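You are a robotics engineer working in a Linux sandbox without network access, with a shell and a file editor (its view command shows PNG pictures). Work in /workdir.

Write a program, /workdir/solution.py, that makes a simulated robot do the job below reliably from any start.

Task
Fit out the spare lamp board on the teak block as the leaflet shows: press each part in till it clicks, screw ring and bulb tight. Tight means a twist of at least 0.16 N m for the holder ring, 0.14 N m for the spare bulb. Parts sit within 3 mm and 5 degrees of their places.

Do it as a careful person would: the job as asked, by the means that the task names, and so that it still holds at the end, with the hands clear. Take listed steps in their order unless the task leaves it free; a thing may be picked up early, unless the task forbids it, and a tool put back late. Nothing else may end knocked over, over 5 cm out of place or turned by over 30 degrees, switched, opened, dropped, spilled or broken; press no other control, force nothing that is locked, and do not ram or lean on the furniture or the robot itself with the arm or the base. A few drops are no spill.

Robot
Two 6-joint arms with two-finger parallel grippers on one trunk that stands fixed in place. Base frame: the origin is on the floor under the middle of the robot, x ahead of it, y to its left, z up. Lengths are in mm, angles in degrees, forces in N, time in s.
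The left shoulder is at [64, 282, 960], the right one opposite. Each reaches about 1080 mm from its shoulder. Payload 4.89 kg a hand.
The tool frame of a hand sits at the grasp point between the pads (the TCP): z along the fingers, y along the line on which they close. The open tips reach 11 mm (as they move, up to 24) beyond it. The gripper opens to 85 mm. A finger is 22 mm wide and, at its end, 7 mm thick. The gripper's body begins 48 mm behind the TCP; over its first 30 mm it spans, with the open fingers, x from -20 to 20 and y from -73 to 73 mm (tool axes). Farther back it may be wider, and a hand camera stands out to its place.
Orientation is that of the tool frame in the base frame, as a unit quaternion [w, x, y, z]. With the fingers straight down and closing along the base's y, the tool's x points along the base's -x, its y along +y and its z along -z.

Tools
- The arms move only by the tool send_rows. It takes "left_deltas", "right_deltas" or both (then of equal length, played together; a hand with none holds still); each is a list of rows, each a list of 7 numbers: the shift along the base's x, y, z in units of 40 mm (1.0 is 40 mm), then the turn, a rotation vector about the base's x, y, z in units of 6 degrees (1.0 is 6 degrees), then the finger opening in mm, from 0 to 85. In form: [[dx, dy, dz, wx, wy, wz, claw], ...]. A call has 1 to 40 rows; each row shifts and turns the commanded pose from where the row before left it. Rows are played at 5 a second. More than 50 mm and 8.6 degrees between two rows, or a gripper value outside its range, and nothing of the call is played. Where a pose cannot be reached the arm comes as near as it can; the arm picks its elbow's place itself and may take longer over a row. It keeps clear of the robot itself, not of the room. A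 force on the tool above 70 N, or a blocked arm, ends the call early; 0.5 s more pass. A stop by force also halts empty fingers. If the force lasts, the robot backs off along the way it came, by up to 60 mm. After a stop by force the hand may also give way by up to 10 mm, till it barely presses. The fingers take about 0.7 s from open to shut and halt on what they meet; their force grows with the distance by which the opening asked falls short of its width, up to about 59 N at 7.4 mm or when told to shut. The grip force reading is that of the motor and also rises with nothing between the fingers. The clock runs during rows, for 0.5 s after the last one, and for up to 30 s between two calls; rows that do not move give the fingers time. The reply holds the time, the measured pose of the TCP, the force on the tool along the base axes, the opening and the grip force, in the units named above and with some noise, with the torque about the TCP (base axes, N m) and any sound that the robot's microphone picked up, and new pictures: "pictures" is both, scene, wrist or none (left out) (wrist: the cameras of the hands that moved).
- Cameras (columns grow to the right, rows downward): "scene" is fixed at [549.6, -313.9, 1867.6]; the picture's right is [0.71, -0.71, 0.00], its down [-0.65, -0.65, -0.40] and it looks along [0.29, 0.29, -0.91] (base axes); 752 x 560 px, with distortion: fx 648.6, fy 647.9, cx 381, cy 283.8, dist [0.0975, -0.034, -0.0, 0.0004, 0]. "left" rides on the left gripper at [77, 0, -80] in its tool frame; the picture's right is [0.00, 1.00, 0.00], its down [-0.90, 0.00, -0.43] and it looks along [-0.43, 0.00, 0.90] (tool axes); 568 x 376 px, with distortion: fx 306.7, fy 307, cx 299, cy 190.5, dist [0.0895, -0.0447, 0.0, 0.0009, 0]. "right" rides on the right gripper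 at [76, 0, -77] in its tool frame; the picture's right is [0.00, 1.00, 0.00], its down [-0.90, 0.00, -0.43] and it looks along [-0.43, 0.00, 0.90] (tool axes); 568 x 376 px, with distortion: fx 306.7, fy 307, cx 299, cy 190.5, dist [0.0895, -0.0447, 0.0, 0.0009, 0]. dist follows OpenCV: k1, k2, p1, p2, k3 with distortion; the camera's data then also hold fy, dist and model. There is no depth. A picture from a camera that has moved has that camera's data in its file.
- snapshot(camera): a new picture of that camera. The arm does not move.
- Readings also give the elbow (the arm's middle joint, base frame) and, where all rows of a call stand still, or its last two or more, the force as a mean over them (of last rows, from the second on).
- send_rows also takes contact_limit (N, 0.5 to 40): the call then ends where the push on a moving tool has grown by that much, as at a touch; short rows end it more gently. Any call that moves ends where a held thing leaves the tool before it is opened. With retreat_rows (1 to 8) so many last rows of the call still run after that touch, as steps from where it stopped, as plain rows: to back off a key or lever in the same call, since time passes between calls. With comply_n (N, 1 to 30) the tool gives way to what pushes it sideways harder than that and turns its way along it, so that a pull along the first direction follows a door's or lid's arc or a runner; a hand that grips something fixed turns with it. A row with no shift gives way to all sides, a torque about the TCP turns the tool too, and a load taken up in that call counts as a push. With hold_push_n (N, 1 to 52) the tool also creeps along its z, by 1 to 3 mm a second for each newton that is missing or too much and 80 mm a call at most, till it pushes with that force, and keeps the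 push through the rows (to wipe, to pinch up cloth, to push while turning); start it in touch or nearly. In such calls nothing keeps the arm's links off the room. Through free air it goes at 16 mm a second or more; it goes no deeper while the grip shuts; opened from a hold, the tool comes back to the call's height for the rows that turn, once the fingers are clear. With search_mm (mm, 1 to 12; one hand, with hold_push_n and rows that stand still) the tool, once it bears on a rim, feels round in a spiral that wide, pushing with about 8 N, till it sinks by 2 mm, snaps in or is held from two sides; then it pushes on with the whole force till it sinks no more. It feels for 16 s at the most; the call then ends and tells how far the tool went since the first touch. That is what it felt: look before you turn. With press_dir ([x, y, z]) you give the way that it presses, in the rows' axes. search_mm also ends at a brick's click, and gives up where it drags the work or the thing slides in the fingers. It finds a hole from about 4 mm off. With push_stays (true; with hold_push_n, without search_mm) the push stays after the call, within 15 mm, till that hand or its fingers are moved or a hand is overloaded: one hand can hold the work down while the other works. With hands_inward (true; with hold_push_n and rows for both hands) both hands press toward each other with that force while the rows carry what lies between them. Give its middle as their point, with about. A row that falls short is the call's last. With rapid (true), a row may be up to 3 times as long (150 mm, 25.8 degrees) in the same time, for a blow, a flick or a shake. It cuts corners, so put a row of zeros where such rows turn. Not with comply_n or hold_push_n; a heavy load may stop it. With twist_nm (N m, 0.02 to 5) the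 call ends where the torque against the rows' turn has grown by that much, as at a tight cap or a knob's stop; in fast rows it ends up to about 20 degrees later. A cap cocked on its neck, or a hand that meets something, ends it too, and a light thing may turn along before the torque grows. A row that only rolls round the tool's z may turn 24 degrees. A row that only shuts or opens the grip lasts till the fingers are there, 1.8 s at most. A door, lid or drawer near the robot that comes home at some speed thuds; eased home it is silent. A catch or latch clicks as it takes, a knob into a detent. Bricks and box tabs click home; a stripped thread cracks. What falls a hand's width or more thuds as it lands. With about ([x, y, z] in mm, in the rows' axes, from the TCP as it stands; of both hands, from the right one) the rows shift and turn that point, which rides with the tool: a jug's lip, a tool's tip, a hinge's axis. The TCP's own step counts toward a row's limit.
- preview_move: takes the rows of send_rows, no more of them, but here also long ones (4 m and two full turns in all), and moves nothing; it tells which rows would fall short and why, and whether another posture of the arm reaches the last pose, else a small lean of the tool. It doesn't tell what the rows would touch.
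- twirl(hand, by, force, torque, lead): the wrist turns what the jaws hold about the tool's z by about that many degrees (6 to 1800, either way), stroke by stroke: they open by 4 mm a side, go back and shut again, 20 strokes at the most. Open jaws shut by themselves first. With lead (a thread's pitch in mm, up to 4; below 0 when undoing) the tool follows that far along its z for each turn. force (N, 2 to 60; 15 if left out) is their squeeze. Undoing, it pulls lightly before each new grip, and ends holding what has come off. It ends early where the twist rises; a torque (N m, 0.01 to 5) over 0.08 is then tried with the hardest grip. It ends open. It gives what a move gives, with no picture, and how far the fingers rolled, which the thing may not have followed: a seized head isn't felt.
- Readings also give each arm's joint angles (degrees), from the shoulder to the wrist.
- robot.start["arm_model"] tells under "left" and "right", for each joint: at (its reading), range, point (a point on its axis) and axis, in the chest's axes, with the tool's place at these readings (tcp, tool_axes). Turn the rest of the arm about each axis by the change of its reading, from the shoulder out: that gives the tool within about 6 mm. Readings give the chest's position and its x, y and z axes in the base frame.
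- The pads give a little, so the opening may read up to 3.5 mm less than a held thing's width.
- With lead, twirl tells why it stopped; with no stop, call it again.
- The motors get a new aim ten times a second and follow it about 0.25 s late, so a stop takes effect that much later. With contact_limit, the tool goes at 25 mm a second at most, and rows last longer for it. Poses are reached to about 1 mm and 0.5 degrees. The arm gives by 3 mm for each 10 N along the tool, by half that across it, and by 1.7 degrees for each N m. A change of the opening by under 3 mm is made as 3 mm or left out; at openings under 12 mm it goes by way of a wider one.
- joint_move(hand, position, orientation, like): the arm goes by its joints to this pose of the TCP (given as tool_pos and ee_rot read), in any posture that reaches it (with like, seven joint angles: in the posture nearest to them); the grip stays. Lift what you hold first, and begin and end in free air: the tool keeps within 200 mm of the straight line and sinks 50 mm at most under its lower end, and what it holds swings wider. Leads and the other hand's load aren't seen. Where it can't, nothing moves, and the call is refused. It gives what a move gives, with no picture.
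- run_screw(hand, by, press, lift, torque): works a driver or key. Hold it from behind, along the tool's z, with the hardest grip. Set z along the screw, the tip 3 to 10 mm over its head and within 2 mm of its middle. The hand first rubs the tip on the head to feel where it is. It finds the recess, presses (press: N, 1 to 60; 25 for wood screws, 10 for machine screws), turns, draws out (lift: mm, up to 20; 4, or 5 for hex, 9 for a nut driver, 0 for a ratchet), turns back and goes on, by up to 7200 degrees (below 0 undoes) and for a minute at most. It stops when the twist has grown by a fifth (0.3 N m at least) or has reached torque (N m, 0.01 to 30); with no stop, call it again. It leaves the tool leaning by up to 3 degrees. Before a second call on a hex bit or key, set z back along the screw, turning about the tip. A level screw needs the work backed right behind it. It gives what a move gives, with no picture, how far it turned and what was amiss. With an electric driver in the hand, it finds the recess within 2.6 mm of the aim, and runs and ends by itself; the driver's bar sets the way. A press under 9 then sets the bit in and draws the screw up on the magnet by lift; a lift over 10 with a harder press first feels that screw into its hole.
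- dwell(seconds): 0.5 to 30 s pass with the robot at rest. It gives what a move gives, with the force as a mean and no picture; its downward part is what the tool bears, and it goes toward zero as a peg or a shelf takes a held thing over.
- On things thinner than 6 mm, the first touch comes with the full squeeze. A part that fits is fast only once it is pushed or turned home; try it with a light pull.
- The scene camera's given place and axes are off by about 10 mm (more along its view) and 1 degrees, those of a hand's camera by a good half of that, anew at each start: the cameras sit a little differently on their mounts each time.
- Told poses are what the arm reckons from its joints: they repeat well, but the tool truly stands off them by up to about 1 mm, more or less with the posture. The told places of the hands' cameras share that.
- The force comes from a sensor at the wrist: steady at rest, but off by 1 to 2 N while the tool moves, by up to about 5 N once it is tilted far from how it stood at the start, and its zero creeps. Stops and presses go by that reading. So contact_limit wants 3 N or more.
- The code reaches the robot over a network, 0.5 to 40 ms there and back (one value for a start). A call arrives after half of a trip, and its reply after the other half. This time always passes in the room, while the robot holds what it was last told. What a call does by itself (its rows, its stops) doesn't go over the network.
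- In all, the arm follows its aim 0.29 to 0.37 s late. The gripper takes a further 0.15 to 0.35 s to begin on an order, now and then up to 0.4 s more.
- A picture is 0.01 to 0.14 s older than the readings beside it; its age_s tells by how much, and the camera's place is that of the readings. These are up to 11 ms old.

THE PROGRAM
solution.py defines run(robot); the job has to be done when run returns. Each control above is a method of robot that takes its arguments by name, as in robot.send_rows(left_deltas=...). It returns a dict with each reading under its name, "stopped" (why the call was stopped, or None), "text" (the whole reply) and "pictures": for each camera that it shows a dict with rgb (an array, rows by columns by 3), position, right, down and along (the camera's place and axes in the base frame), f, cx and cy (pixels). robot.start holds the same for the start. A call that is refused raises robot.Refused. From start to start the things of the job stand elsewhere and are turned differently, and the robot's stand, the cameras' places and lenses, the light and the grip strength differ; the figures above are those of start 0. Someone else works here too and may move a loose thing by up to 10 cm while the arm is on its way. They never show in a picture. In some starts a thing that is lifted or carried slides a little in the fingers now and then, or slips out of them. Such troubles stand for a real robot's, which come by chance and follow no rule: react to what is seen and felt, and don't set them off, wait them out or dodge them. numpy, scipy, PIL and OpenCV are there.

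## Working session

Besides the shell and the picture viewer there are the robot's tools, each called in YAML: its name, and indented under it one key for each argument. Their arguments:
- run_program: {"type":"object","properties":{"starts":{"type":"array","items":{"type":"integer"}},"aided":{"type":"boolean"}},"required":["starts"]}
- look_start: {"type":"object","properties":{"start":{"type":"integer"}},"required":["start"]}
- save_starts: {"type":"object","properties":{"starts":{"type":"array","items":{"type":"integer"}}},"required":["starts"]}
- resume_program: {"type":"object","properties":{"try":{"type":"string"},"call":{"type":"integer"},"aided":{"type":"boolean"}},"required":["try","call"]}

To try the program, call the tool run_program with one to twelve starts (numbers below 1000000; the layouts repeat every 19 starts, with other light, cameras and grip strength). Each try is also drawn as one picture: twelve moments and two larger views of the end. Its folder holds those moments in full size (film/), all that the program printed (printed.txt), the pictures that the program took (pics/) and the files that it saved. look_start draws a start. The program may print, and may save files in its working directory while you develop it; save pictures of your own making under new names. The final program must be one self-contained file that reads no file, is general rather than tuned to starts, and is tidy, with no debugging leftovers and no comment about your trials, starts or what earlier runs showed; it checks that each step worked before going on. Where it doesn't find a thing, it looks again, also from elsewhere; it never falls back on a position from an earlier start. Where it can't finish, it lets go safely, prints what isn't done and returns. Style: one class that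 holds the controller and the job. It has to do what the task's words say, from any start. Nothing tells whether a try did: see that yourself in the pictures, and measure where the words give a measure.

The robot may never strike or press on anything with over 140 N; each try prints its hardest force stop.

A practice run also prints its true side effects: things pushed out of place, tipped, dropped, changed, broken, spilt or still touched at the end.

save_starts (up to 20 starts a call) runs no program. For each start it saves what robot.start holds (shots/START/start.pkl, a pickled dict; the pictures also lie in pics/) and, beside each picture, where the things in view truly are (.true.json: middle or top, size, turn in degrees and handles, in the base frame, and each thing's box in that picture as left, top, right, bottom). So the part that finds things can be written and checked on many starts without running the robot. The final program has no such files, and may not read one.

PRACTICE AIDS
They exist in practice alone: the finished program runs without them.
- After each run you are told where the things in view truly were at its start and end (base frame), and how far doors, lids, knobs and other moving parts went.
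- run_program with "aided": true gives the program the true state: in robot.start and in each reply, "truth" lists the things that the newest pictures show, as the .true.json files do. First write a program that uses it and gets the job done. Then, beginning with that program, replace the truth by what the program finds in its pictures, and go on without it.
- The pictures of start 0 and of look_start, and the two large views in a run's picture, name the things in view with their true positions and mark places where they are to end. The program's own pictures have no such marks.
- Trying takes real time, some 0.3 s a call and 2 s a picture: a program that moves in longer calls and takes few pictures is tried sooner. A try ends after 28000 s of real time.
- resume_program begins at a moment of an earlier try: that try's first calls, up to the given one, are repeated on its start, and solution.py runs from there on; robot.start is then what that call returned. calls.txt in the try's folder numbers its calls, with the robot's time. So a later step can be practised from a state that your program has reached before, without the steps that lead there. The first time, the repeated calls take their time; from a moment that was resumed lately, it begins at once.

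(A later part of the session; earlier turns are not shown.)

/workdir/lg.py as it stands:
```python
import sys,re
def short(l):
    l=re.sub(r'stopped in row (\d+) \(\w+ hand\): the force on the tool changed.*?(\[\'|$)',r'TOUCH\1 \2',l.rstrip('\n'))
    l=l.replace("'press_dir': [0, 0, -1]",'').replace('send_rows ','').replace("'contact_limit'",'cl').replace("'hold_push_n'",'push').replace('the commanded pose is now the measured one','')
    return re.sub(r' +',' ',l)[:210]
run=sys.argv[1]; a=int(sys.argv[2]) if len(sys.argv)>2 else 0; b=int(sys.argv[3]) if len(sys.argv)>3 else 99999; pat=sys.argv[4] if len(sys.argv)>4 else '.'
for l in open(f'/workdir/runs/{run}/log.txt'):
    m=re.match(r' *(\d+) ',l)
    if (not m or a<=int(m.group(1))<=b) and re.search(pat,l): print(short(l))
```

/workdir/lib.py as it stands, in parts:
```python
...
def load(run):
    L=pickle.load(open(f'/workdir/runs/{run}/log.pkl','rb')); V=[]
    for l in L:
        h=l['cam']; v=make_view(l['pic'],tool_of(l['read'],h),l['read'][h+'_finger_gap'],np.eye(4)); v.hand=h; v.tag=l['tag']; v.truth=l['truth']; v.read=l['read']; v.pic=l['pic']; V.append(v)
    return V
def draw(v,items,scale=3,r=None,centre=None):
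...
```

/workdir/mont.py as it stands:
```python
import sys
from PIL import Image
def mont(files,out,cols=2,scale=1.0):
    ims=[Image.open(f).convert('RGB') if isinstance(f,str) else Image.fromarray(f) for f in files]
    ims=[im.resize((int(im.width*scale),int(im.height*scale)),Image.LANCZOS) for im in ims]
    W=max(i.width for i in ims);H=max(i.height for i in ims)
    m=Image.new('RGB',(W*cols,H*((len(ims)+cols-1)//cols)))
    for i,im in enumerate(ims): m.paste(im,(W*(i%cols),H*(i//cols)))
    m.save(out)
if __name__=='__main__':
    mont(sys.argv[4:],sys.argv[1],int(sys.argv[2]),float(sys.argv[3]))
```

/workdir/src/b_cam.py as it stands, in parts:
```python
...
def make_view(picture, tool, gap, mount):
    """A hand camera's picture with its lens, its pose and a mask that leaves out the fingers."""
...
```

run_program:
  starts: [2,7,9,13,1,17]
  aided: true

```text
start 2: the program ran to its end; ended at 1552 s after 692 calls; force stops 0; side effects: none; picture: runs/014_start2/film.png
truly, at the start (base frame, mm): teak switch block middle [749.0, 3.0, 778.0], turned 35.0 degrees; switch insert middle [675.0, 391.0, 780.0], turned 40.0 degrees; switch insert middle [651.0, 312.0, 780.0], turned 119.0 degrees; switch insert middle [795.0, 328.0, 780.0], turned -130.0 degrees; fan regulator middle [667.0, 190.0, 786.0], turned -74.0 degrees; regulator cap middle [644.0, 477.0, 773.0], turned 139.0 degrees; fuse base middle [796.0, 509.0, 775.0], turned -133.0 degrees; fuse carrier middle [747.0, 376.0, 779.0], turned 109.0 degrees; pilot lens middle [788.0, 254.0, 779.0], turned -10.0 degrees; socket insert middle [661.0, -205.0, 785.0], turned -68.0 degrees; two pin adaptor middle [635.0, -353.0, 782.0], turned 25.0 degrees; batten holder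 middle [771.0, -191.0, 790.0], turned 110.0 degrees; holder ring middle [735.0, -334.0, 777.0], turned -69.0 degrees; spare bulb middle [836.0, -380.0, 788.0], turned -174.0 degrees; switch parts board middle [720.0, 325.0, 770.0], turned -90.0 degrees; lamp parts board middle [735.0, -282.0, 773.0], turned -85.0 degrees
truly, at the end (base frame, mm): teak switch block middle [750.0, 3.0, 778.0], turned 35.0 degrees; switch insert middle [721.0, -65.0, 796.0], turned 35.0 degrees; switch insert middle [688.0, -89.0, 796.0], turned 36.0 degrees; switch insert middle [754.0, -42.0, 796.0], turned 36.0 degrees; fan regulator middle [794.0, -13.0, 799.0], turned 35.0 degrees; regulator cap middle [794.0, -13.0, 816.0], turned 126.0 degrees; fuse base middle [687.0, 5.0, 795.0], turned -145.0 degrees; fuse carrier middle [687.0, 4.0, 820.0], turned -145.0 degrees; pilot lens middle [644.0, -26.0, 798.0], turned -145.0 degrees; socket insert middle [846.0, 23.0, 797.0], turned -145.0 degrees; two pin adaptor middle [846.0, 24.0, 822.0], turned 35.0 degrees; batten holder middle [756.0, 54.0, 806.0], turned -104.0 degrees; holder ring middle [756.0, 54.0, 813.0], turned 5.0 degrees; spare bulb middle [756.0, 54.0, 858.0], turned -57.0 degrees
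truly, parts that move: far lid corner tab turns from 90 (shut) to 0 (open) degrees: -0 at the start, -0 to -0 on the way, -0 at the end; near front hook tab turns from 90 (shut) to 0 (open) degrees: 36 at the start, 36 to 36 on the way, 36 at the end; near front hook tab turns from 90 (shut) to 0 (open) degrees: -0 at the start, -0 to -0 on the way, -0 at the end; near front hook tab turns from 90 (shut) to 0 (open) degrees: 36 at the start, 36 to 36 on the way, 36 at the end; near lid corner tab turns from 90 (shut) to 0 (open) degrees: 0 at the start, 0 to 0 on the way, 0 at the end; tuck flap turns from 90 (shut) to 0 (open) degrees: 0 at the start, 0 to 0 on the way, 0 at the end; far lid corner tab turns from 90 (shut) to 0 (open) degrees: 0 at the start, 0 to 0 on the way, 0 at the end; far lid corner tab turns from 90 (shut) to 0 (open) degrees: -0 at the start, -0 to -0 on the way, -0 at the end

start 7: the program ran to its end; ended at 1324 s after 607 calls; force stops 0; side effects: none; picture: runs/014_start7/film.png
truly, at the start (base frame, mm): teak switch block middle [824.0, 23.0, 778.0], turned 6.0 degrees; switch insert middle [731.0, 469.0, 780.0], turned -173.0 degrees; switch insert middle [749.0, 573.0, 772.0], turned -96.0 degrees; switch insert middle [689.0, 358.0, 780.0], turned -132.0 degrees; fan regulator middle [673.0, 230.0, 783.0], turned -100.0 degrees; regulator cap middle [857.0, 565.0, 769.0], turned 11.0 degrees; fuse base middle [844.0, 421.0, 783.0], turned 27.0 degrees; fuse carrier middle [667.0, 431.0, 776.0], turned -176.0 degrees; pilot lens middle [848.0, 278.0, 779.0], turned 129.0 degrees; socket insert middle [699.0, -223.0, 785.0], turned -72.0 degrees; two pin adaptor middle [733.0, -299.0, 782.0], turned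 -74.0 degrees; batten holder middle [846.0, -138.0, 790.0], turned -78.0 degrees; holder ring middle [787.0, -201.0, 777.0], turned -78.0 degrees; spare bulb middle [790.0, -297.0, 789.0], turned -165.0 degrees; lamp parts board middle [791.0, -200.0, 773.0], turned -78.0 degrees; charging plug middle [858.0, -387.0, 763.0], turned -154.0 degrees
truly, at the end (base frame, mm): teak switch block middle [825.0, 23.0, 778.0], turned 6.0 degrees; switch insert middle [726.0, -26.0, 796.0], turned 6.0 degrees; switch insert middle [766.0, -22.0, 796.0], turned 6.0 degrees; switch insert middle [806.0, -18.0, 796.0], turned 5.0 degrees; fan regulator middle [856.0, -13.0, 799.0], turned 6.0 degrees; regulator cap middle [856.0, -13.0, 816.0], turned -8.0 degrees; fuse base middle [771.0, 56.0, 796.0], turned 5.0 degrees; fuse carrier middle [771.0, 55.0, 816.0], turned -175.0 degrees; pilot lens middle [719.0, 50.0, 798.0], turned 61.0 degrees; socket insert middle [918.0, -7.0, 797.0], turned 6.0 degrees; two pin adaptor middle [919.0, -7.0, 822.0], turned -174.0 degrees; batten holder middle [856.0, 64.0, 806.0], turned -156.0 degrees; holder ring middle [856.0, 64.0, 813.0], turned -127.0 degrees; spare bulb middle [856.0, 64.0, 858.0], turned -100.0 degrees
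truly, parts that move: far lid corner tab turns from 90 (shut) to 0 (open) degrees: -0 at the start, -0 to -0 on the way, -0 at the end; near front hook tab turns from 90 (shut) to 0 (open) degrees: 36 at the start, -0 to 36 on the way, 36 at the end; near lid corner tab turns from 90 (shut) to 0 (open) degrees: 0 at the start, 0 to 0 on the way, 0 at the end; tuck flap turns from 90 (shut) to 0 (open) degrees: 0 at the start, 0 to 0 on the way, 0 at the end; far lid corner tab turns from 90 (shut) to 0 (open) degrees: -0 at the start, -0 to -0 on the way, -0 at the end; far lid corner tab turns from 90 (shut) to 0 (open) degrees: 0 at the start, 0 to 0 on the way, 0 at the end

start 9: the program ran to its end; ended at 1465 s after 737 calls; force stops 0; side effects: none; picture: runs/014_start9/film.png
truly, at the start (base frame, mm): teak switch block middle [694.0, -19.0, 778.0], turned -160.0 degrees; switch insert middle [647.0, 241.0, 780.0], turned 82.0 degrees; switch insert middle [592.0, 413.0, 780.0], turned -31.0 degrees; switch insert middle [701.0, 470.0, 772.0], turned -88.0 degrees; fan regulator middle [755.0, 141.0, 786.0], turned -128.0 degrees; regulator cap middle [708.0, 408.0, 777.0], turned 11.0 degrees; fuse base middle [659.0, 322.0, 783.0], turned -5.0 degrees; fuse carrier middle [596.0, 351.0, 779.0], turned 174.0 degrees; pilot lens middle [678.0, 141.0, 779.0], turned 139.0 degrees; socket insert middle [617.0, -321.0, 785.0], turned 64.0 degrees; two pin adaptor middle [582.0, -403.0, 780.0], turned -114.0 degrees; batten holder middle [795.0, -244.0, 790.0], turned -2.0 degrees; holder ring middle [592.0, -233.0, 775.0], turned 82.0 degrees; spare bulb middle [655.0, -406.0, 791.0], turned 116.0 degrees; lamp parts board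 middle [700.0, -320.0, 773.0], turned -90.0 degrees; switch parts board middle [670.0, 275.0, 770.0], turned -90.0 degrees
truly, at the end (base frame, mm): teak switch block middle [697.0, -19.0, 778.0], turned -161.0 degrees; switch insert middle [744.0, 38.0, 796.0], turned -161.0 degrees; switch insert middle [782.0, 51.0, 796.0], turned -161.0 degrees; switch insert middle [706.0, 25.0, 796.0], turned -161.0 degrees; fan regulator middle [659.0, 9.0, 799.0], turned -160.0 degrees; regulator cap middle [659.0, 9.0, 816.0], turned -106.0 degrees; fuse base middle [757.0, -39.0, 795.0], turned -162.0 degrees; fuse carrier middle [757.0, -40.0, 816.0], turned -162.0 degrees; pilot lens middle [807.0, -22.0, 798.0], turned 151.0 degrees; socket insert middle [600.0, -12.0, 797.0], turned 19.0 degrees; two pin adaptor middle [600.0, -11.0, 822.0], turned 19.0 degrees; batten holder middle [677.0, -67.0, 806.0], turned -44.0 degrees; holder ring middle [677.0, -67.0, 813.0], turned 113.0 degrees; spare bulb middle [677.0, -67.0, 858.0], turned 42.0 degrees; yellow t-shirt middle [678.0, 644.0, 792.0], its own corners (two of the hem, then the upper outer ends) [[599.0, 639.0, 761.0], [671.0, 649.0, 761.0], [728.0, 546.0, 761.0], [623.0, 721.0, 761.0]], the middle of its top edge [761.0, 622.0, 765.0], 20% lying open
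truly, parts that move: near front hook tab turns from 90 (shut) to 0 (open) degrees: 36 at the start, -0 to 36 on the way, 36 at the end; far lid corner tab turns from 90 (shut) to 0 (open) degrees: 0 at the start, 0 to 0 on the way, -0 at the end; near front hook tab turns from 90 (shut) to 0 (open) degrees: -0 at the start, -0 to -0 on the way, -0 at the end; near front hook tab turns from 90 (shut) to 0 (open) degrees: 18 at the start, 18 to 18 on the way, 18 at the end; near lid corner tab turns from 90 (shut) to 0 (open) degrees: 0 at the start, 0 to 0 on the way, 0 at the end; tuck flap turns from 90 (shut) to 0 (open) degrees: 0 at the start, 0 to 0 on the way, 0 at the end; far lid corner tab turns from 90 (shut) to 0 (open) degrees: 0 at the start, 0 to 0 on the way, 0 at the end; far lid corner tab turns from 90 (shut) to 0 (open) degrees: -0 at the start, -0 to -0 on the way, -0 at the end

start 13: the program ran to its end; ended at 1296 s after 616 calls; force stops 0; side effects: none; picture: runs/014_start13/film.png
truly, at the start (base frame, mm): teak switch block middle [793.0, -18.0, 778.0], turned -17.0 degrees; switch insert middle [875.0, 369.0, 777.0], turned -2.0 degrees; switch insert middle [765.0, 469.0, 772.0], turned 12.0 degrees; switch insert middle [711.0, 241.0, 780.0], turned 163.0 degrees; fan regulator middle [742.0, 156.0, 786.0], turned -58.0 degrees; regulator cap middle [683.0, 357.0, 777.0], turned 55.0 degrees; fuse base middle [815.0, 320.0, 783.0], turned -90.0 degrees; fuse carrier middle [698.0, 466.0, 771.0], turned 61.0 degrees; pilot lens middle [800.0, 156.0, 779.0], turned -88.0 degrees; socket insert middle [697.0, -309.0, 785.0], turned -11.0 degrees; two pin adaptor middle [725.0, -436.0, 776.0], turned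 -176.0 degrees; batten holder middle [874.0, -233.0, 790.0], turned 63.0 degrees; holder ring middle [782.0, -399.0, 777.0], turned 4.0 degrees; spare bulb middle [790.0, -288.0, 791.0], turned 76.0 degrees; switch parts board middle [770.0, 275.0, 770.0], turned -90.0 degrees; lamp parts board middle [791.0, -313.0, 773.0], turned -84.0 degrees
truly, at the end (base frame, mm): teak switch block middle [793.0, -19.0, 778.0], turned -17.0 degrees; switch insert middle [760.0, -49.0, 796.0], turned -16.0 degrees; switch insert middle [721.0, -37.0, 796.0], turned -17.0 degrees; switch insert middle [683.0, -25.0, 796.0], turned -18.0 degrees; fan regulator middle [807.0, -64.0, 799.0], turned -18.0 degrees; regulator cap middle [807.0, -64.0, 816.0], turned -40.0 degrees; fuse base middle [757.0, 33.0, 795.0], turned -17.0 degrees; fuse carrier middle [757.0, 33.0, 816.0], turned 163.0 degrees; pilot lens middle [706.0, 49.0, 798.0], turned 103.0 degrees; socket insert middle [867.0, -83.0, 797.0], turned -17.0 degrees; two pin adaptor middle [868.0, -83.0, 822.0], turned 163.0 degrees; batten holder middle [838.0, 7.0, 806.0], turned 63.0 degrees; holder ring middle [838.0, 7.0, 813.0], turned -5.0 degrees; spare bulb middle [838.0, 7.0, 858.0], turned -124.0 degrees
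truly, parts that move: far lid corner tab turns from 90 (shut) to 0 (open) degrees: -0 at the start, -0 to -0 on the way, -0 at the end; near front hook tab turns from 90 (shut) to 0 (open) degrees: -0 at the start, -0 to 36 on the way, 36 at the end; tuck flap turns from 90 (shut) to 0 (open) degrees: 0 at the start, 0 to 0 on the way, 0 at the end; near lid corner tab turns from 90 (shut) to 0 (open) degrees: 0 at the start, 0 to 0 on the way, 0 at the end

start 1: the program ran to its end; ended at 1453 s after 664 calls; force stops 0; side effects: none; picture: runs/014_start1/film.png
truly, at the start (base frame, mm): teak switch block middle [804.0, -90.0, 778.0], turned 86.0 degrees; switch insert middle [774.0, 405.0, 772.0], turned 38.0 degrees; switch insert middle [692.0, 354.0, 780.0], turned -49.0 degrees; switch insert middle [704.0, 296.0, 780.0], turned 101.0 degrees; fan regulator middle [667.0, 142.0, 783.0], turned 175.0 degrees; regulator cap middle [802.0, 304.0, 777.0], turned -104.0 degrees; fuse base middle [830.0, 247.0, 783.0], turned 86.0 degrees; fuse carrier middle [881.0, 358.0, 774.0], turned 9.0 degrees; pilot lens middle [717.0, 88.0, 779.0], turned -11.0 degrees; socket insert middle [732.0, -303.0, 785.0], turned -59.0 degrees; two pin adaptor middle [701.0, -403.0, 782.0], turned 180.0 degrees; batten holder middle [823.0, -289.0, 790.0], turned -161.0 degrees; holder ring middle [778.0, -458.0, 775.0], turned 76.0 degrees; spare bulb middle [875.0, -410.0, 818.0], turned -97.0 degrees; switch parts board middle [770.0, 225.0, 770.0], turned -90.0 degrees
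truly, at the end (base frame, mm): teak switch block middle [804.0, -91.0, 778.0], turned 86.0 degrees; switch insert middle [841.0, -116.0, 796.0], turned 86.0 degrees; switch insert middle [836.0, -196.0, 796.0], turned 86.0 degrees; switch insert middle [838.0, -156.0, 796.0], turned 87.0 degrees; fan regulator middle [844.0, -66.0, 799.0], turned -93.0 degrees; regulator cap middle [844.0, -66.0, 816.0], turned -82.0 degrees; fuse base middle [762.0, -138.0, 796.0], turned 86.0 degrees; fuse carrier middle [763.0, -138.0, 816.0], turned -94.0 degrees; pilot lens middle [759.0, -191.0, 798.0], turned -101.0 degrees; socket insert middle [849.0, -4.0, 797.0], turned -94.0 degrees; two pin adaptor middle [849.0, -3.0, 822.0], turned 86.0 degrees; batten holder middle [768.0, -53.0, 806.0], turned -109.0 degrees; holder ring middle [768.0, -53.0, 813.0], turned -25.0 degrees; spare bulb middle [768.0, -53.0, 858.0], turned 4.0 degrees
truly, parts that move: near front hook tab turns from 90 (shut) to 0 (open) degrees: -0 at the start, -0 to 36 on the way, -0 at the end; far lid corner tab turns from 90 (shut) to 0 (open) degrees: -0 at the start, -0 to -0 on the way, -0 at the end; near lid corner tab turns from 90 (shut) to 0 (open) degrees: 0 at the start, 0 to 0 on the way, 0 at the end; far lid corner tab turns from 90 (shut) to 0 (open) degrees: 0 at the start, 0 to 0 on the way, 0 at the end; far lid corner tab turns from 90 (shut) to 0 (open) degrees: -0 at the start, -0 to -0 on the way, -0 at the end; near lid corner tab turns from 90 (shut) to 0 (open) degrees: 0 at the start, 0 to 0 on the way, 0 at the end; near lid corner tab turns from 90 (shut) to 0 (open) degrees: 0 at the start, 0 to 0 on the way, 0 at the end; tuck flap turns from 90 (shut) to 0 (open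) degrees: 0 at the start, 0 to 0 on the way, 0 at the end

start 17: the program ran to its end; ended at 1239 s after 590 calls; force stops 0; side effects: phone plug was pushed out of place; picture: runs/014_start17/film.png
truly, at the start (base frame, mm): teak switch block middle [702.0, -32.0, 778.0], turned 76.0 degrees; switch insert middle [616.0, 263.0, 780.0], turned -158.0 degrees; switch insert middle [590.0, 417.0, 780.0], turned -124.0 degrees; switch insert middle [696.0, 469.0, 772.0], turned -91.0 degrees; fan regulator middle [606.0, 168.0, 786.0], turned -15.0 degrees; regulator cap middle [664.0, 392.0, 777.0], turned -130.0 degrees; fuse base middle [715.0, 407.0, 783.0], turned -8.0 degrees; fuse carrier middle [690.0, 279.0, 780.0], turned 99.0 degrees; pilot lens middle [513.0, 232.0, 771.0], turned -123.0 degrees; socket insert middle [643.0, -237.0, 785.0], turned -122.0 degrees; two pin adaptor middle [615.0, -426.0, 782.0], turned 169.0 degrees; batten holder middle [738.0, -235.0, 790.0], turned -51.0 degrees; holder ring middle [667.0, -326.0, 777.0], turned -85.0 degrees; spare bulb middle [712.0, -439.0, 785.0], turned -21.0 degrees; switch parts board middle [655.0, 282.0, 770.0], turned -100.0 degrees; lamp parts board middle [672.0, -326.0, 773.0], turned -85.0 degrees
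truly, at the end (base frame, mm): teak switch block middle [701.0, -32.0, 778.0], turned 76.0 degrees; switch insert middle [724.0, -103.0, 796.0], turned 75.0 degrees; switch insert middle [714.0, -141.0, 796.0], turned 76.0 degrees; switch insert middle [733.0, -64.0, 796.0], turned 76.0 degrees; fan regulator middle [746.0, -15.0, 799.0], turned 76.0 degrees; regulator cap middle [746.0, -15.0, 816.0], turned -164.0 degrees; fuse base middle [652.0, -71.0, 796.0], turned -104.0 degrees; fuse carrier middle [653.0, -71.0, 816.0], turned 76.0 degrees; pilot lens middle [639.0, -122.0, 798.0], turned -132.0 degrees; socket insert middle [761.0, 46.0, 797.0], turned -104.0 degrees; two pin adaptor middle [762.0, 46.0, 822.0], turned 76.0 degrees; batten holder middle [673.0, 11.0, 806.0], turned 105.0 degrees; holder ring middle [673.0, 11.0, 813.0], turned -145.0 degrees; spare bulb middle [673.0, 11.0, 858.0], turned 114.0 degrees; yellow t-shirt middle [628.0, 644.0, 792.0], its own corners (two of the hem, then the upper outer ends) [[549.0, 639.0, 761.0], [621.0, 649.0, 761.0], [678.0, 546.0, 761.0], [573.0, 721.0, 761.0]], the middle of its top edge [711.0, 622.0, 765.0], 20% lying open; charging plug middle [685.0, -499.0, 764.0], turned 127.0 degrees
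truly, parts that move: near front hook tab turns from 90 (shut) to 0 (open) degrees: -0 at the start, -0 to 36 on the way, 36 at the end; far lid corner tab turns from 90 (shut) to 0 (open) degrees: -0 at the start, -0 to -0 on the way, -0 at the end; near front hook tab turns from 90 (shut) to 0 (open) degrees: 18 at the start, 18 to 18 on the way, 18 at the end; near front hook tab turns from 90 (shut) to 0 (open) degrees: 36 at the start, 36 to 36 on the way, 36 at the end; tuck flap turns from 90 (shut) to 0 (open) degrees: 0 at the start, 0 to 0 on the way, 0 at the end; near lid corner tab turns from 90 (shut) to 0 (open) degrees: 0 at the start, 0 to 0 on the way, 0 at the end; far lid corner tab turns from 90 (shut) to 0 (open) degrees: 0 at the start, 0 to 0 on the way, 0 at the end; far lid corner tab turns from 90 (shut) to 0 (open) degrees: -0 at the start, -0 to -0 on the way, -0 at the end
```

```bash
cd /workdir && python sm.py 014
```

```text
014_start1 t1453 n664 lens:h | carr:h,h,p | cap:Wloc@401,h | adap:<522:fingers did not get a proper hold of adaptor>,<533:fingers did not get a proper hold of adaptor>,<544:fingers did not get a proper hold of adaptor>,<555:fingers did not get a proper hold of adaptor>,<566:fingers did not get a proper hold of adaptor>,p VERDICT all in place block moved 1 turned 0 END cpu 119 MB 442
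014_start2 t1552 n692 swit:<49:switch is no longer where it was>,h,h,Wloa@70,h,Wloa@72 | swit:h | swit:<162:fingers met something on their way to switch>,<171:fingers met something on their way to switch>,<180:fingers met something on their way to switch>,<189:fingers met something on their way to switch>,<199:fingers met something on their way to switch>,<208:fingers met something on their way to switch>,h | lens:h,p | carr:p | cap:Wloc@475,h | adap:<588:fingers did not get a proper hold of adaptor>,S VERDICT ['carrier [-0.2 -1.4  4.5] yaw 0 tilt 0'] block moved 1 turned 0 END cpu 124 MB 442
014_start7 t1324 n607 swit:h | swit:h,Wloa@103 | swit:h | sock:p | lens:h | carr:S | adap:p | bulb:p VERDICT all in place block moved 1 turned 0 END cpu 86 MB 442
014_start9 t1465 n737 swit:p | swit:Wloc@98,Wloa@107,Wloa@109 | swit:h,p,Wloc@194,Wloa@203,Wloa@205,S,Wloc@245,Wloa@254,Wloa@256,p,p | fuse:S | lens:h | carr:p | ring:S | adap:p VERDICT all in place block moved 3 turned -1 END cpu 92 MB 442
014_start13 t1296 n616 swit:h | swit:h | swit:h | lens:h | carr:p | adap:p VERDICT all in place block moved 1 turned 0 END cpu 81 MB 441
014_start17 t1240 n590 swit:p | lens:h | carr:p | adap:p | bulb:<517:bulb slipped out of fingers> VERDICT all in place block moved 1 turned 0 END cpu 79 MB 440
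```

```bash
cd /workdir && grep -n "advance carrier\|DONE carrier" runs/014_start2/log.txt | head; python lg.py 014_start2 425 472
```

```text
277: 443   958 advance carrier
294: 462  1006 advance carrier
301: 471  1025 DONE carrier 67s cpu 98
 430 932 lined up in 8 off [-0. -0.6 -7.9]
 431 933 {cl: 5} [633.7, -39.1, 824.8] F[-1.2, -0.9, -0.4] M-0.06 g21.6 TOUCH2 
 431 933 feel short 4.4 off [ 0.3 -0.1 4.4]
 432 936 {cl: 12} [633.5, -39.5, 817.4] F[-2.7, 0.6, 7.4] M0.02 g21.6 
 432 936 sink True calls 2 at [ 0.3 0.1 -2.9] least 2.0
 434 939 advance lens
 438 947 block True found 0.46 d[ 0.7 -0.6 0.7] r[-0.01, -0.01, 0.28] err[ 0.5 -0.8 0.6] 0 1
 438 947 locate lens left [644.9 -26.1 799.8] up[0.03, 0.01, 1.0] score 0.44 moved 3.7 2deg err[ 0.9 -0.1 0.8] 2 0
 438 947 sits True [ 0.7 0.4 1.3 1. -1.7 -5.1]
 440 954 {cl: 4} [644.1, -27.0, 839.1] F[-0.3, 0.4, 1.5] M0.01 g0.0 TOUCH6 
 440 954 feel short 5.1 off [-0.5 -0.2 5.1]
 441 956 {push: 16, } [644.1, -26.8, 837.5] F[-3.2, 1.0, 15.5] M0.01 g0.0 ['heard: snap']
 443 958 DONE lens 104s cpu 93
 443 958 advance carrier
 447 970 locate carrier left [744.6 375.9 779.6] up[1.0, 0.01, 0.04] score 0.45 moved 3.9 3deg err[ 0.6 -0.1 0.6] -3 0
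 447 970 plan left t27lo w52.0 open66.0 cost 4.5 stops 216 cpu3.0
 451 985 {cl: 6} [743.5, 361.8, 794.6] F[-0.8, -0.4, 0.7] M-0.04 g66.4 
 454 989 pick gap 52.1 hover-correction [-0.6 0.1 0.1 -0.7 -3. 1.5]
 454 989 stop SEAT [688.1 4.1 820. ] up[-0.0, 0.0, 1.0] t60hi depth 6.0
 456 997 load d[-0.7 0. -0.3] r[-0. 0.9 0. ] scores [0.64, 0.18, 0.28, 0.23, 0.41, 0.33] err[ 0.2 -0.4 0.4] -1 0
 456 997 block True found 0.54 d[-0.6 -0.2 -0.3] r[0.01, 0.01, -0.11] err[-0.1 -1.2 0.3] 0 0
 458 999 load d[-0.7 0.1 -0.3] r[-0. 1. 0.1] scores [0.68, 0.15, 0.29, 0.2, 0.41, 0.33] err[ 0.2 -0.2 0.6] -1 0
 458 999 block True found 0.52 d[ 0.7 -0.2 -0.2] r[0.01, 0.01, 0.05] err[ 0.6 -1.3 0.1] 0 0
 458 999 lined up in 0 off [-0.1 -0.2 -9.1]
 459 1001 {cl: 5} [674.5, -4.9, 839.3] F[-1.0, -0.4, 0.0] M0.09 g52.1 TOUCH3 
 459 1001 feel short 5.4 off [-1.5 -0.1 5.2]
 460 1003 {cl: 12} [674.3, -5.2, 834.7] F[-0.9, -0.9, 1.0] M0.0 g52.1 TOUCH8 ['heard: pop']
 460 1003 feel short 6.6 off [-0.2 -0.3 6.6]
 460 1003 sink True calls 2 at [-1.7 -0.3 0.5] least 2.5
 461 1005 {} [674.3, -5.1, 834.8] F[-1.4, -0.7, 0.0] M-0.02 g60.8 ['heard: snap']
 462 1006 advance carrier
 466 1014 block True found 0.46 d[0.3 0.6 0.4] r[0.01, 0.01, -0.18] err[ 0.9 -0.9 0.4] 0 0
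 466 1014 locate carrier left [688.5 3.7 820.7] up[-0.01, 0.02, 1.0] score 0.55 moved 2.2 1deg err[ 1.5 -0.3 0.7] -0 0
 466 1014 sits True [-0.3 -0.5 4.8 -0.9 -0.3 -0.6]
 468 1021 {cl: 4} [688.5, 5.1, 858.8] F[0.2, -0.2, 1.1] M0.0 g0.0 TOUCH6 
 468 1021 feel short 9.0 off [0. 0.8 8.9]
 469 1023 {push: 16, } [688.6, 5.0, 857.9] F[-3.2, 1.9, 15.9] M0.0 g0.0 
 471 1025 DONE carrier 67s cpu 98
 471 1025 advance cap
```

```bash
cd /workdir && python lg.py 014_start17 500 600
```

```text
 500 1050 {cl: 4} [761.3, 45.7, 873.1] F[-0.2, 0.7, 0.7] M0.02 g0.0 TOUCH7 
 500 1050 feel short 8.7 off [ 0.1 -0.1 8.7]
 501 1052 {push: 16, } [761.9, 46.2, 872.2] F[-1.8, -0.6, 16.6] M0.0 g0.0 
 502 1054 {push: 25, } [761.2, 46.0, 867.9] F[-5.5, -3.3, 25.5] M0.0 g0.0 ['heard: snap']
 504 1056 DONE adaptor 73s cpu 75
 504 1056 advance bulb
 508 1068 locate bulb right [ 712.1 -439. 786.4] up[1.0, 0.03, 0.07] score 0.56 moved 0.4 1deg err[0.1 0. 1.4] 1 0
 508 1068 plan right t36lo w54.4 open68.4 cost 1.2 stops 0 cpu0.4
 512 1074 {cl: 6} [699.2, -464.1, 797.7] F[-0.9, -1.0, 0.1] M-0.1 g68.3 
 515 1079 pick gap 52.8 hover-correction [-0.1 -0. -0.1 -0.1 0.1 0. ]
 515 1079 stop SEAT [673.3 11.7 870.1] up[0.0, -0.0, 1.0] t50hi depth 9.0
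 516 1080 {} [696.2, -415.1, 898.9] F[-0.6, -0.9, -0.5] M-0.07 g45.9 stopped in row 5 (right hand): the held thing left the tool; 
 517 1082 dwell {'seconds': 1} [696.2, -415.1, 898.7] F[-1.0, -0.7, -0.5] M-0.09 g45.5 
 517 1082 TROUBLE the bulb slipped out of the fingers
 518 1083 advance bulb
 526 1097 locate bulb right [ 701.3 -456.7 784. ] up[0.97, 0.01, 0.23] score 0.53 moved 66.5 96deg err[0.3 0.3 1. ] -0 0
 526 1097 plan right t27lo w54.4 open68.4 cost 1.1 stops 0 cpu0.3
 530 1106 {cl: 6} [680.3, -443.2, 797.5] F[-0.7, 0.9, -0.7] M0.01 g68.3 
 533 1110 pick gap 52.8 hover-correction [ 0. 0.1 -0. -0.2 0.2 0. ]
 533 1110 stop SEAT [673.3 11.7 870.1] up[0.0, -0.0, 1.0] t50hi depth 9.0
 535 1116 load d[0.4 0. 0.4] r[ 0. -1. 0.] scores [0.75, 0.07, 0.04, 0.28, 0.58, 0.4] err[-0.1 0.5 -0.1] 0 0
 535 1116 block True found 0.54 d[-0.4 -0. 0.1] r[0.01, 0.0, -0.0] err[0.4 0.3 1.1] 0 -0
 537 1118 load d[0.4 0.1 0.4] r[ 0. -1. 0.1] scores [0.73, 0.04, 0.03, 0.07, 0.62, 0.42] err[0.1 0.6 0.2] 0 0
 537 1118 block True found 0.54 d[-0.1 -0.2 0. ] r[0.01, 0.01, -0.01] err[0.3 0.1 1.1] 0 -0
 545 1127 lined up in 8 off [ -0.3 -0. -11.5]
 546 1128 {cl: 5} [667.7, 18.6, 898.0] F[0.0, 1.2, -0.5] M0.04 g52.8 
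 546 1128 sink True calls 1 at [-0.2 0.6 0.5] least 5.5
 548 1131 advance bulb
 552 1140 block True found 0.51 d[0.2 0.3 0. ] r[-0.01, -0.01, -0.04] err[0.4 0.4 1.2] 0 -0
 552 1140 locate bulb right [673. 11.6 870.2] up[-0.0, 0.0, 1.0] score 0.57 moved 0.8 1deg err[-0. 0.6 1.2] 0 0
 552 1140 sits True [-0.2 -0.1 11. -0.1 0.3 -2.7]
 554 1150 {cl: 6} [673.0, 11.7, 900.0] F[0.5, 1.1, -0.2] M0.0 g66.3 
 558 1155 {push: 12} [672.9, 11.6, 901.0] F[-4.9, -4.3, 12.0] M0.0 g53.5 
 559 1163 {push: 12, 'twist_nm': 0.26} [673.2, 11.4, 898.3] F[-3.9, -5.3, 11.5] M0.04 g53.5 
 560 1164 {cl: 3} [673.2, 11.3, 898.3] F[-1.4, -0.7, 0.7] M0.03 g53.5 TOUCH3 
 560 1164 feel short 6.0 off [ 0. -0.1 6. ]
 561 1166 stroke False -140>139 of 280
 565 1174 {push: 12} [673.1, 11.2, 897.9] F[-1.7, -1.1, 11.8] M0.01 g52.8 
 566 1182 {push: 12, 'twist_nm': 0.26} [673.1, 11.3, 895.1] F[-2.8, -0.9, 11.4] M0.03 g52.8 
 567 1183 {cl: 3} [673.1, 11.3, 895.1] F[-1.0, 0.0, 0.3] M0.02 g52.8 TOUCH3 
 567 1183 feel short 6.0 off [0. 0. 6.]
 568 1185 stroke False -140>140 of 280
 572 1193 {push: 12} [673.1, 11.5, 895.4] F[-2.6, -0.8, 11.6] M-0.01 g54.1 
 573 1201 {push: 12, 'twist_nm': 0.26} [673.2, 11.2, 892.4] F[-1.9, -1.2, 12.9] M0.04 g54.1 
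 574 1202 {cl: 3} [673.2, 11.2, 892.4] F[0.2, 0.0, 0.5] M0.04 g54.1 TOUCH4 
 574 1202 feel short 6.0 off [0. 0. 6.]
 575 1204 stroke False -140>140 of 280
 579 1212 {push: 12} [673.4, 11.6, 892.5] F[0.0, -3.3, 11.0] M-0.01 g53.1 
 580 1220 {push: 12, 'twist_nm': 0.26} [673.1, 11.9, 890.4] F[0.0, 0.0, 0.7] M-0.16 g53.1 stopped in row 35 (right hand): the torque grew by the amount asked; 
 581 1221 {push: 12, 'twist_nm': 0.52} [673.2, 12.0, 890.3] F[0.6, 1.0, 0.2] M-0.16 g53.1 stopped in row 3 (right hand): the torque grew by the amount asked; 
 582 1222 {cl: 3} [673.2, 12.0, 890.3] F[0.6, 0.9, -0.5] M-0.11 g53.1 TOUCH3 
 582 1222 feel short 6.0 off [0. 0. 6.]
 583 1224 stroke True -140>104 of 280
 588 1232 block True found 0.48 d[ 0.1 0. -0.2] r[-0.01, 0.02, -0.06] err[0.4 0.4 1. ] 0 -0
 588 1232 locate bulb right [672.7 11.9 859.5] up[-0.0, 0.02, 1.0] score 0.47 moved 10.7 1deg err[-0.3 0.9 1.5] 1 0
 588 1232 DONE bulb 176s cpu 79
 589 1240 PRINT The lamp board is fitted out.
 590 1240 VERDICT all in place block moved 1 turned 0
 590 1240 END cpu 79 MB 440
```

View /workdir/runs/014_start17/film.png

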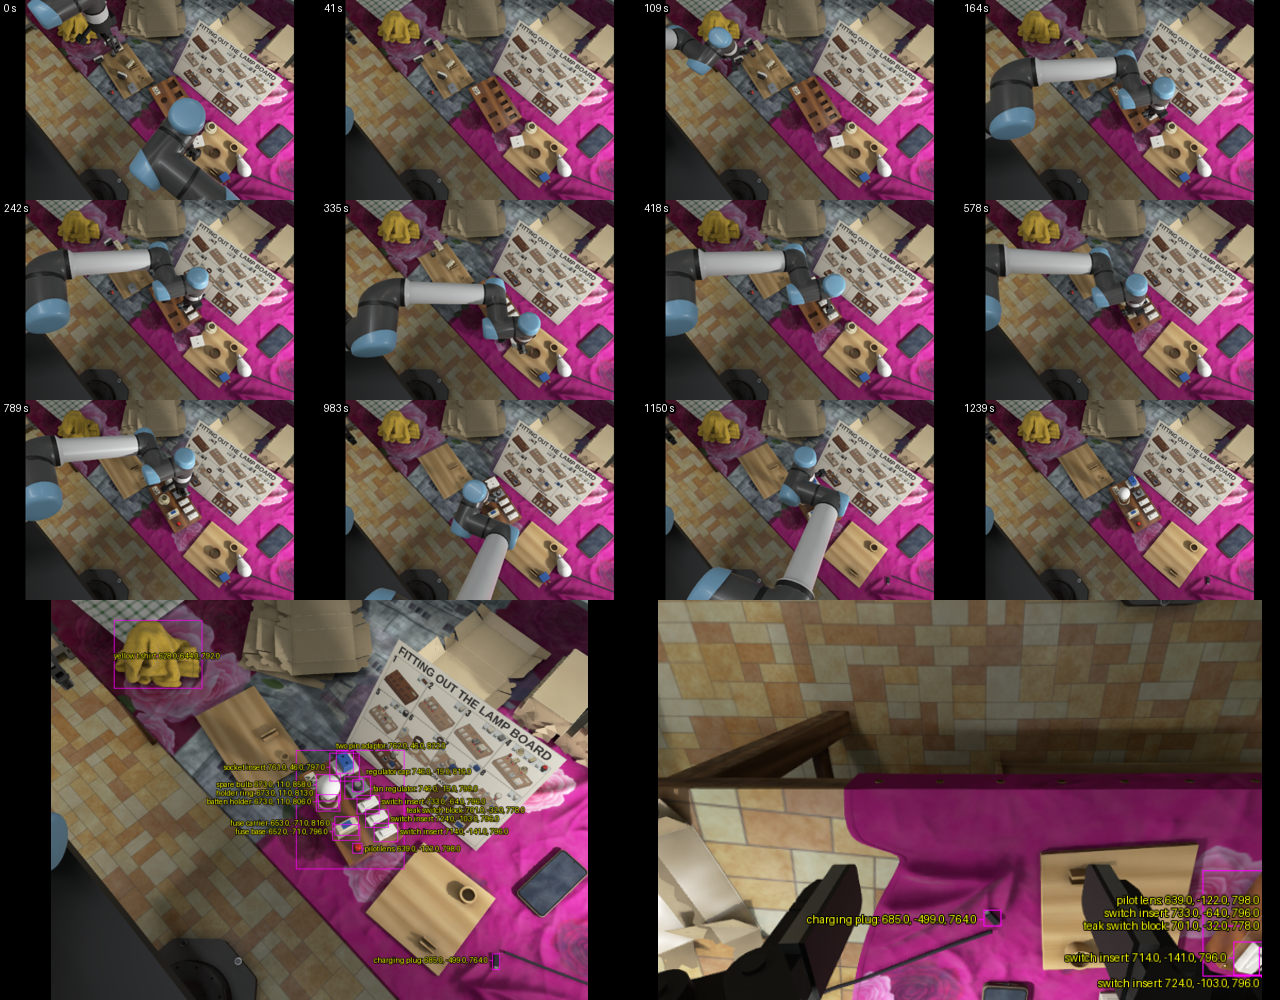

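```bash
cd /workdir && grep -ho "heard: [a-z ,]*" runs/014*/log.txt | sort | uniq -c; ls runs/014_start17/v | tr '\n' ' ' | tail -c 300; ls runs/014_start17/ runs/014_start17/film; cat lib.py; cat off.py
```

```text
      2 heard: pop
     67 heard: snap
kl 0388.pkl 0395.pkl 0397.pkl 0401.pkl 0403.pkl 0405.pkl 0412.pkl 0414.pkl 0427.pkl 0429.pkl 0463.pkl 0465.pkl 0467.pkl 0469.pkl 0471.pkl 0479.pkl 0481.pkl 0496.pkl 0498.pkl 0506.pkl 0508.pkl 0510.pkl 0520.pkl 0522.pkl 0524.pkl 0526.pkl 0528.pkl 0535.pkl 0537.pkl 0550.pkl 0552.pkl 0586.pkl 0588.pkl runs/014_start17/:
calls.txt
cameras.pkl
film
film.png
log.txt
pics
printed.txt
solution.py
st
v

runs/014_start17/film:
00_0s.png
01_41s.png
02_109s.png
03_164s.png
04_242s.png
05_335s.png
06_418s.png
07_578s.png
08_789s.png
09_983s.png
10_1150s.png
11_1239s.png
import glob,pickle,time,sys,os,json
for _f in sorted(glob.glob('/workdir/src/*.py')): exec(compile(open(_f).read(),_f,'exec'))
from mont import mont
np.set_printoptions(precision=2,suppress=True,linewidth=160)
def six(T): return np.r_[T[:3,3],turn_vector(T[:3,:3])]
def tool_of(read,h): return pose(read[h+'_tool_pos'],Rotation.from_quat(np.roll(read[h+'_ee_rot'],-1)).as_matrix())
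def load(run):
    L=pickle.load(open(f'/workdir/runs/{run}/log.pkl','rb')); V=[]
    for l in L:
        h=l['cam']; v=make_view(l['pic'],tool_of(l['read'],h),l['read'][h+'_finger_gap'],np.eye(4)); v.hand=h; v.tag=l['tag']; v.truth=l['truth']; v.read=l['read']; v.pic=l['pic']; V.append(v)
    return V
def draw(v,items,scale=3,r=None,centre=None):
    im=cv2.resize(v.rgb,None,fx=scale,fy=scale,interpolation=cv2.INTER_CUBIC)
    for shape,T in items:
        ln=sighted(shape,T,v,())
        if not len(ln.points): continue
        px=(pixels_of(v,carry(T,ln.points))+.5)*scale-.5
        for p in px: cv2.circle(im,(int(p[0]*16),int(p[1]*16)),14,(0,255,0),-1,cv2.LINE_AA,4)
    if r:
        c=pixels_of(v,items[0][1][:3,3] if centre is None else centre)*scale
        im=cv2.getRectSubPix(im,(int(2*r*scale),)*2,(float(c[0]),float(c[1])))
    return im
def ortho(v,frame,w,l,step):
    g=lattice(np.arange(-l/2,l/2,step)[::-1],np.arange(-w/2,w/2,step),[0])[:,:,0][...,[1,0,2]]
    return sample(v.rgb,pixels_of(v,carry(frame,g)))
def things(v):
    return {t['name']:t for t in v.truth}
def loadc(run):
    cal=pickle.load(open('/workdir/cal.pkl','rb')); out=[]
    for v in load(run):
        w=make_view(v.pic,tool_of(v.read,v.hand),v.read[v.hand+'_finger_gap'],cal[run,v.hand][0]); w.hand=v.hand; w.tag=v.tag; w.truth=v.truth; w.read=v.read; w.table=cal[run,v.hand][1]; out.append(w)
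    return out
RUNS=[r.split('/')[-2] for r in sorted(glob.glob('/workdir/runs/00[34]*/log.pkl'))]
NAME={'switch insert':'switch','fan regulator':'regulator','regulator cap':'cap','fuse base':'fuse base','fuse carrier':'carrier','pilot lens':'lens','socket insert':'socket','two pin adaptor':'adaptor','batten holder':'holder','holder ring':'ring','spare bulb':'bulb','teak switch block':'block','switch parts board':'switch board','lamp parts board':'lamp board'}
from lib import *
import resource
class R:
    Refused=KeyError
    def __init__(s,read): s.start=read
class Off(LampFitter):
    def __init__(s,run):
        s.V=load(run); super().__init__(R(s.V[0].read)); s.hand='left'; s.truth={}
        for v in s.V:
            for t in v.truth:
                if t['name'] in NAME and not any(norm(np.subtract(t['centre'],u['centre']))<1 for u in s.truth.setdefault(NAME[t['name']],[])): s.truth[NAME[t['name']]].append(t)
    def work_with(s,h):
        s.hand=h; s.queue=[v for v in s.V if v.hand==h and v.tag=='survey']
    def travel(s,*a,**k):
        s.cur=s.queue.pop(0) if s.queue else s.cur; s.note(s.cur.read)
    def snapshot(s): return s.cur.pic
if __name__=='__main__':
    cv2.setNumThreads(1); print(mb()); j=Off('004_start1'); print(mb())
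    import lib
    for n in 'calibrate make_palette evidence candidates room_heights discover chain'.split():
        def w(f,n):
            def g(*a,**k):
                r=f(*a,**k)
                if n!='candidates' or a[0]=='switch': print(n,mb())
                return r
            return g
        setattr(lib,n,w(getattr(lib,n),n))
    j.survey(); print(mb())
    for seat in SEATS[2:]:
        p=j.choose(seat); j.plan_pick(p,seat); print(seat.kind,mb())
```

```bash
cd /workdir && cat >> lib.py <<'EOF'
def look(run,n):
    d=pickle.load(open(f'/workdir/runs/{run}/v/{n:04d}.pkl','rb')); cams=pickle.load(open(f'/workdir/runs/{run}/cameras.pkl','rb')); c=cams[d['hand']]; q=d['view']; T=q['told']
    pic=dict(rgb=cv2.imdecode(d['jpg'],1),position=T[:3,3],right=T[:3,0],down=T[:3,1],along=T[:3,2],f=q['fx'],fx=q['fx'],fy=q['fy'],cx=q['cx'],cy=q['cy'],dist=q['lens'])
    v=make_view(pic,d['tool'],d['gap'],c.mount); v.palette,v.cast=c.palette,c.cast; v.d=Record(**d); return v
def state(run,n): return Record(**pickle.load(open(f'/workdir/runs/{run}/st/{n:04d}.pkl','rb')))
def crop(v,p,r=60,scale=3,items=()):
    return draw(v,items,scale,r,np.asarray(p,float))
def sheet(ims,name,cols=4):
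    ims=list(ims); ims+=[ims[0]*0]*(-len(ims)%cols)
    cv2.imwrite(f'/workdir/v/{name}.png',np.vstack([np.hstack(ims[i:i+cols]) for i in range(0,len(ims),cols)])[...,::-1])
EOF
cat src/a_geom.py | sed -n 1,30p; sed -n 1,60p src/b_cam.py
```

```text
"""Fits out the lamp board: presses eleven parts home and screws on ring and bulb.

Lengths are in mm, angles in degrees, poses are 4 x 4 matrices in the base frame.
"""
from functools import lru_cache
from itertools import combinations, product
from types import SimpleNamespace as Record

import cv2
import numpy as np
from scipy import ndimage
from scipy.optimize import least_squares
from scipy.spatial.transform import Rotation

X, Y, Z = np.eye(3)
DOWN = np.diag([-1.0, 1, -1])
HANDS = ("left", "right")
SIDE = {"left": 1, "right": -1}


# ---------------------------------------------------------------- geometry

def norm(v):
    return np.sqrt(np.einsum("...i,...i->...", v, v))


def unit(v):
    v = np.asarray(v, float)
    return v / np.maximum(norm(v), 1e-9)[..., None]



# ---------------------------------------------------------------- pictures

def tip_reach(gap):
    """How far the fingertips stand out beyond the TCP at an opening."""
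    return np.sqrt(57.2 ** 2 - (np.asarray(gap) / 2 - 4.5) ** 2) - 32.5


def project(view, points):
    """Pixels of points given in the camera's axes."""
    depth = np.maximum(points[..., 2], 5)
    x, y = points[..., 0] / depth, points[..., 1] / depth
    k1, k2, p1, p2 = view.lens
    square = np.minimum(x * x + y * y, 1.6)
    gain = 1 + square * (k1 + k2 * square) + 2 * (p1 * y + p2 * x)
    return np.stack([view.fx * (x * gain + p2 * square) + view.cx,
                     view.fy * (y * gain + p1 * square) + view.cy], -1)


def pixels_of(view, points):
    return project(view, carry(inverse(view.pose), points))


def rays(view, pixels):
    """Directions, in the camera's axes, in which pixels look."""
    matrix = np.array([[view.fx, 0, view.cx], [0, view.fy, view.cy], [0, 0, 1]])
    flat = cv2.undistortPoints(np.reshape(pixels, (-1, 1, 2)).astype(float), matrix, np.array(view.lens))
    return np.c_[flat[:, 0], np.ones(len(flat))]


def sample(image, pixels, method=cv2.INTER_LINEAR):
    """Values of an image at a list or a table of pixels; zero outside."""
    table = np.asarray(pixels, np.float32)
    if table.ndim == 2:
        return sample(image, table[None], method)[0]
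    return cv2.remap(image, table, None, method, borderMode=cv2.BORDER_CONSTANT)


def told_pose(picture):
    axes = np.array([picture["right"], picture["down"], picture["along"]]).T
    return pose(picture["position"], Rotation.from_matrix(axes).as_matrix())


def make_view(picture, tool, gap, mount):
    """A hand camera's picture with its lens, its pose and a mask that leaves out the fingers."""
    told = told_pose(picture)
    view = Record(rgb=np.asarray(picture["rgb"], np.uint8), told=told, pose=told @ mount,
                  fx=picture["f"], fy=picture.get("fy", picture["f"]), cx=picture["cx"], cy=picture["cy"],
                  lens=[float(k) for k in picture.get("dist", np.zeros(4))[:4]])
    view.free = np.zeros(view.rgb.shape[:2], np.uint8)
    view.free[3:-3, 3:-3] = 1
    tip, inner = tip_reach(gap), gap / 2
    for side in (1, -1):
        for box in (((-13, 13), (inner - 2, inner + 10), (tip - 40, tip + 2)),
                    ((-13, 13), (inner, inner + 18), (tip - 45, tip - 14)),
                    ((-20, 20), (inner - 2, inner + 30), (tip - 70, tip - 36)),
                    ((-20, 20), (inner, 80), (-70, -34))):
            corners = lattice(*box).reshape(-1, 3) * [1, side, 1]
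            outline = pixels_of(view, carry(tool, corners))
```

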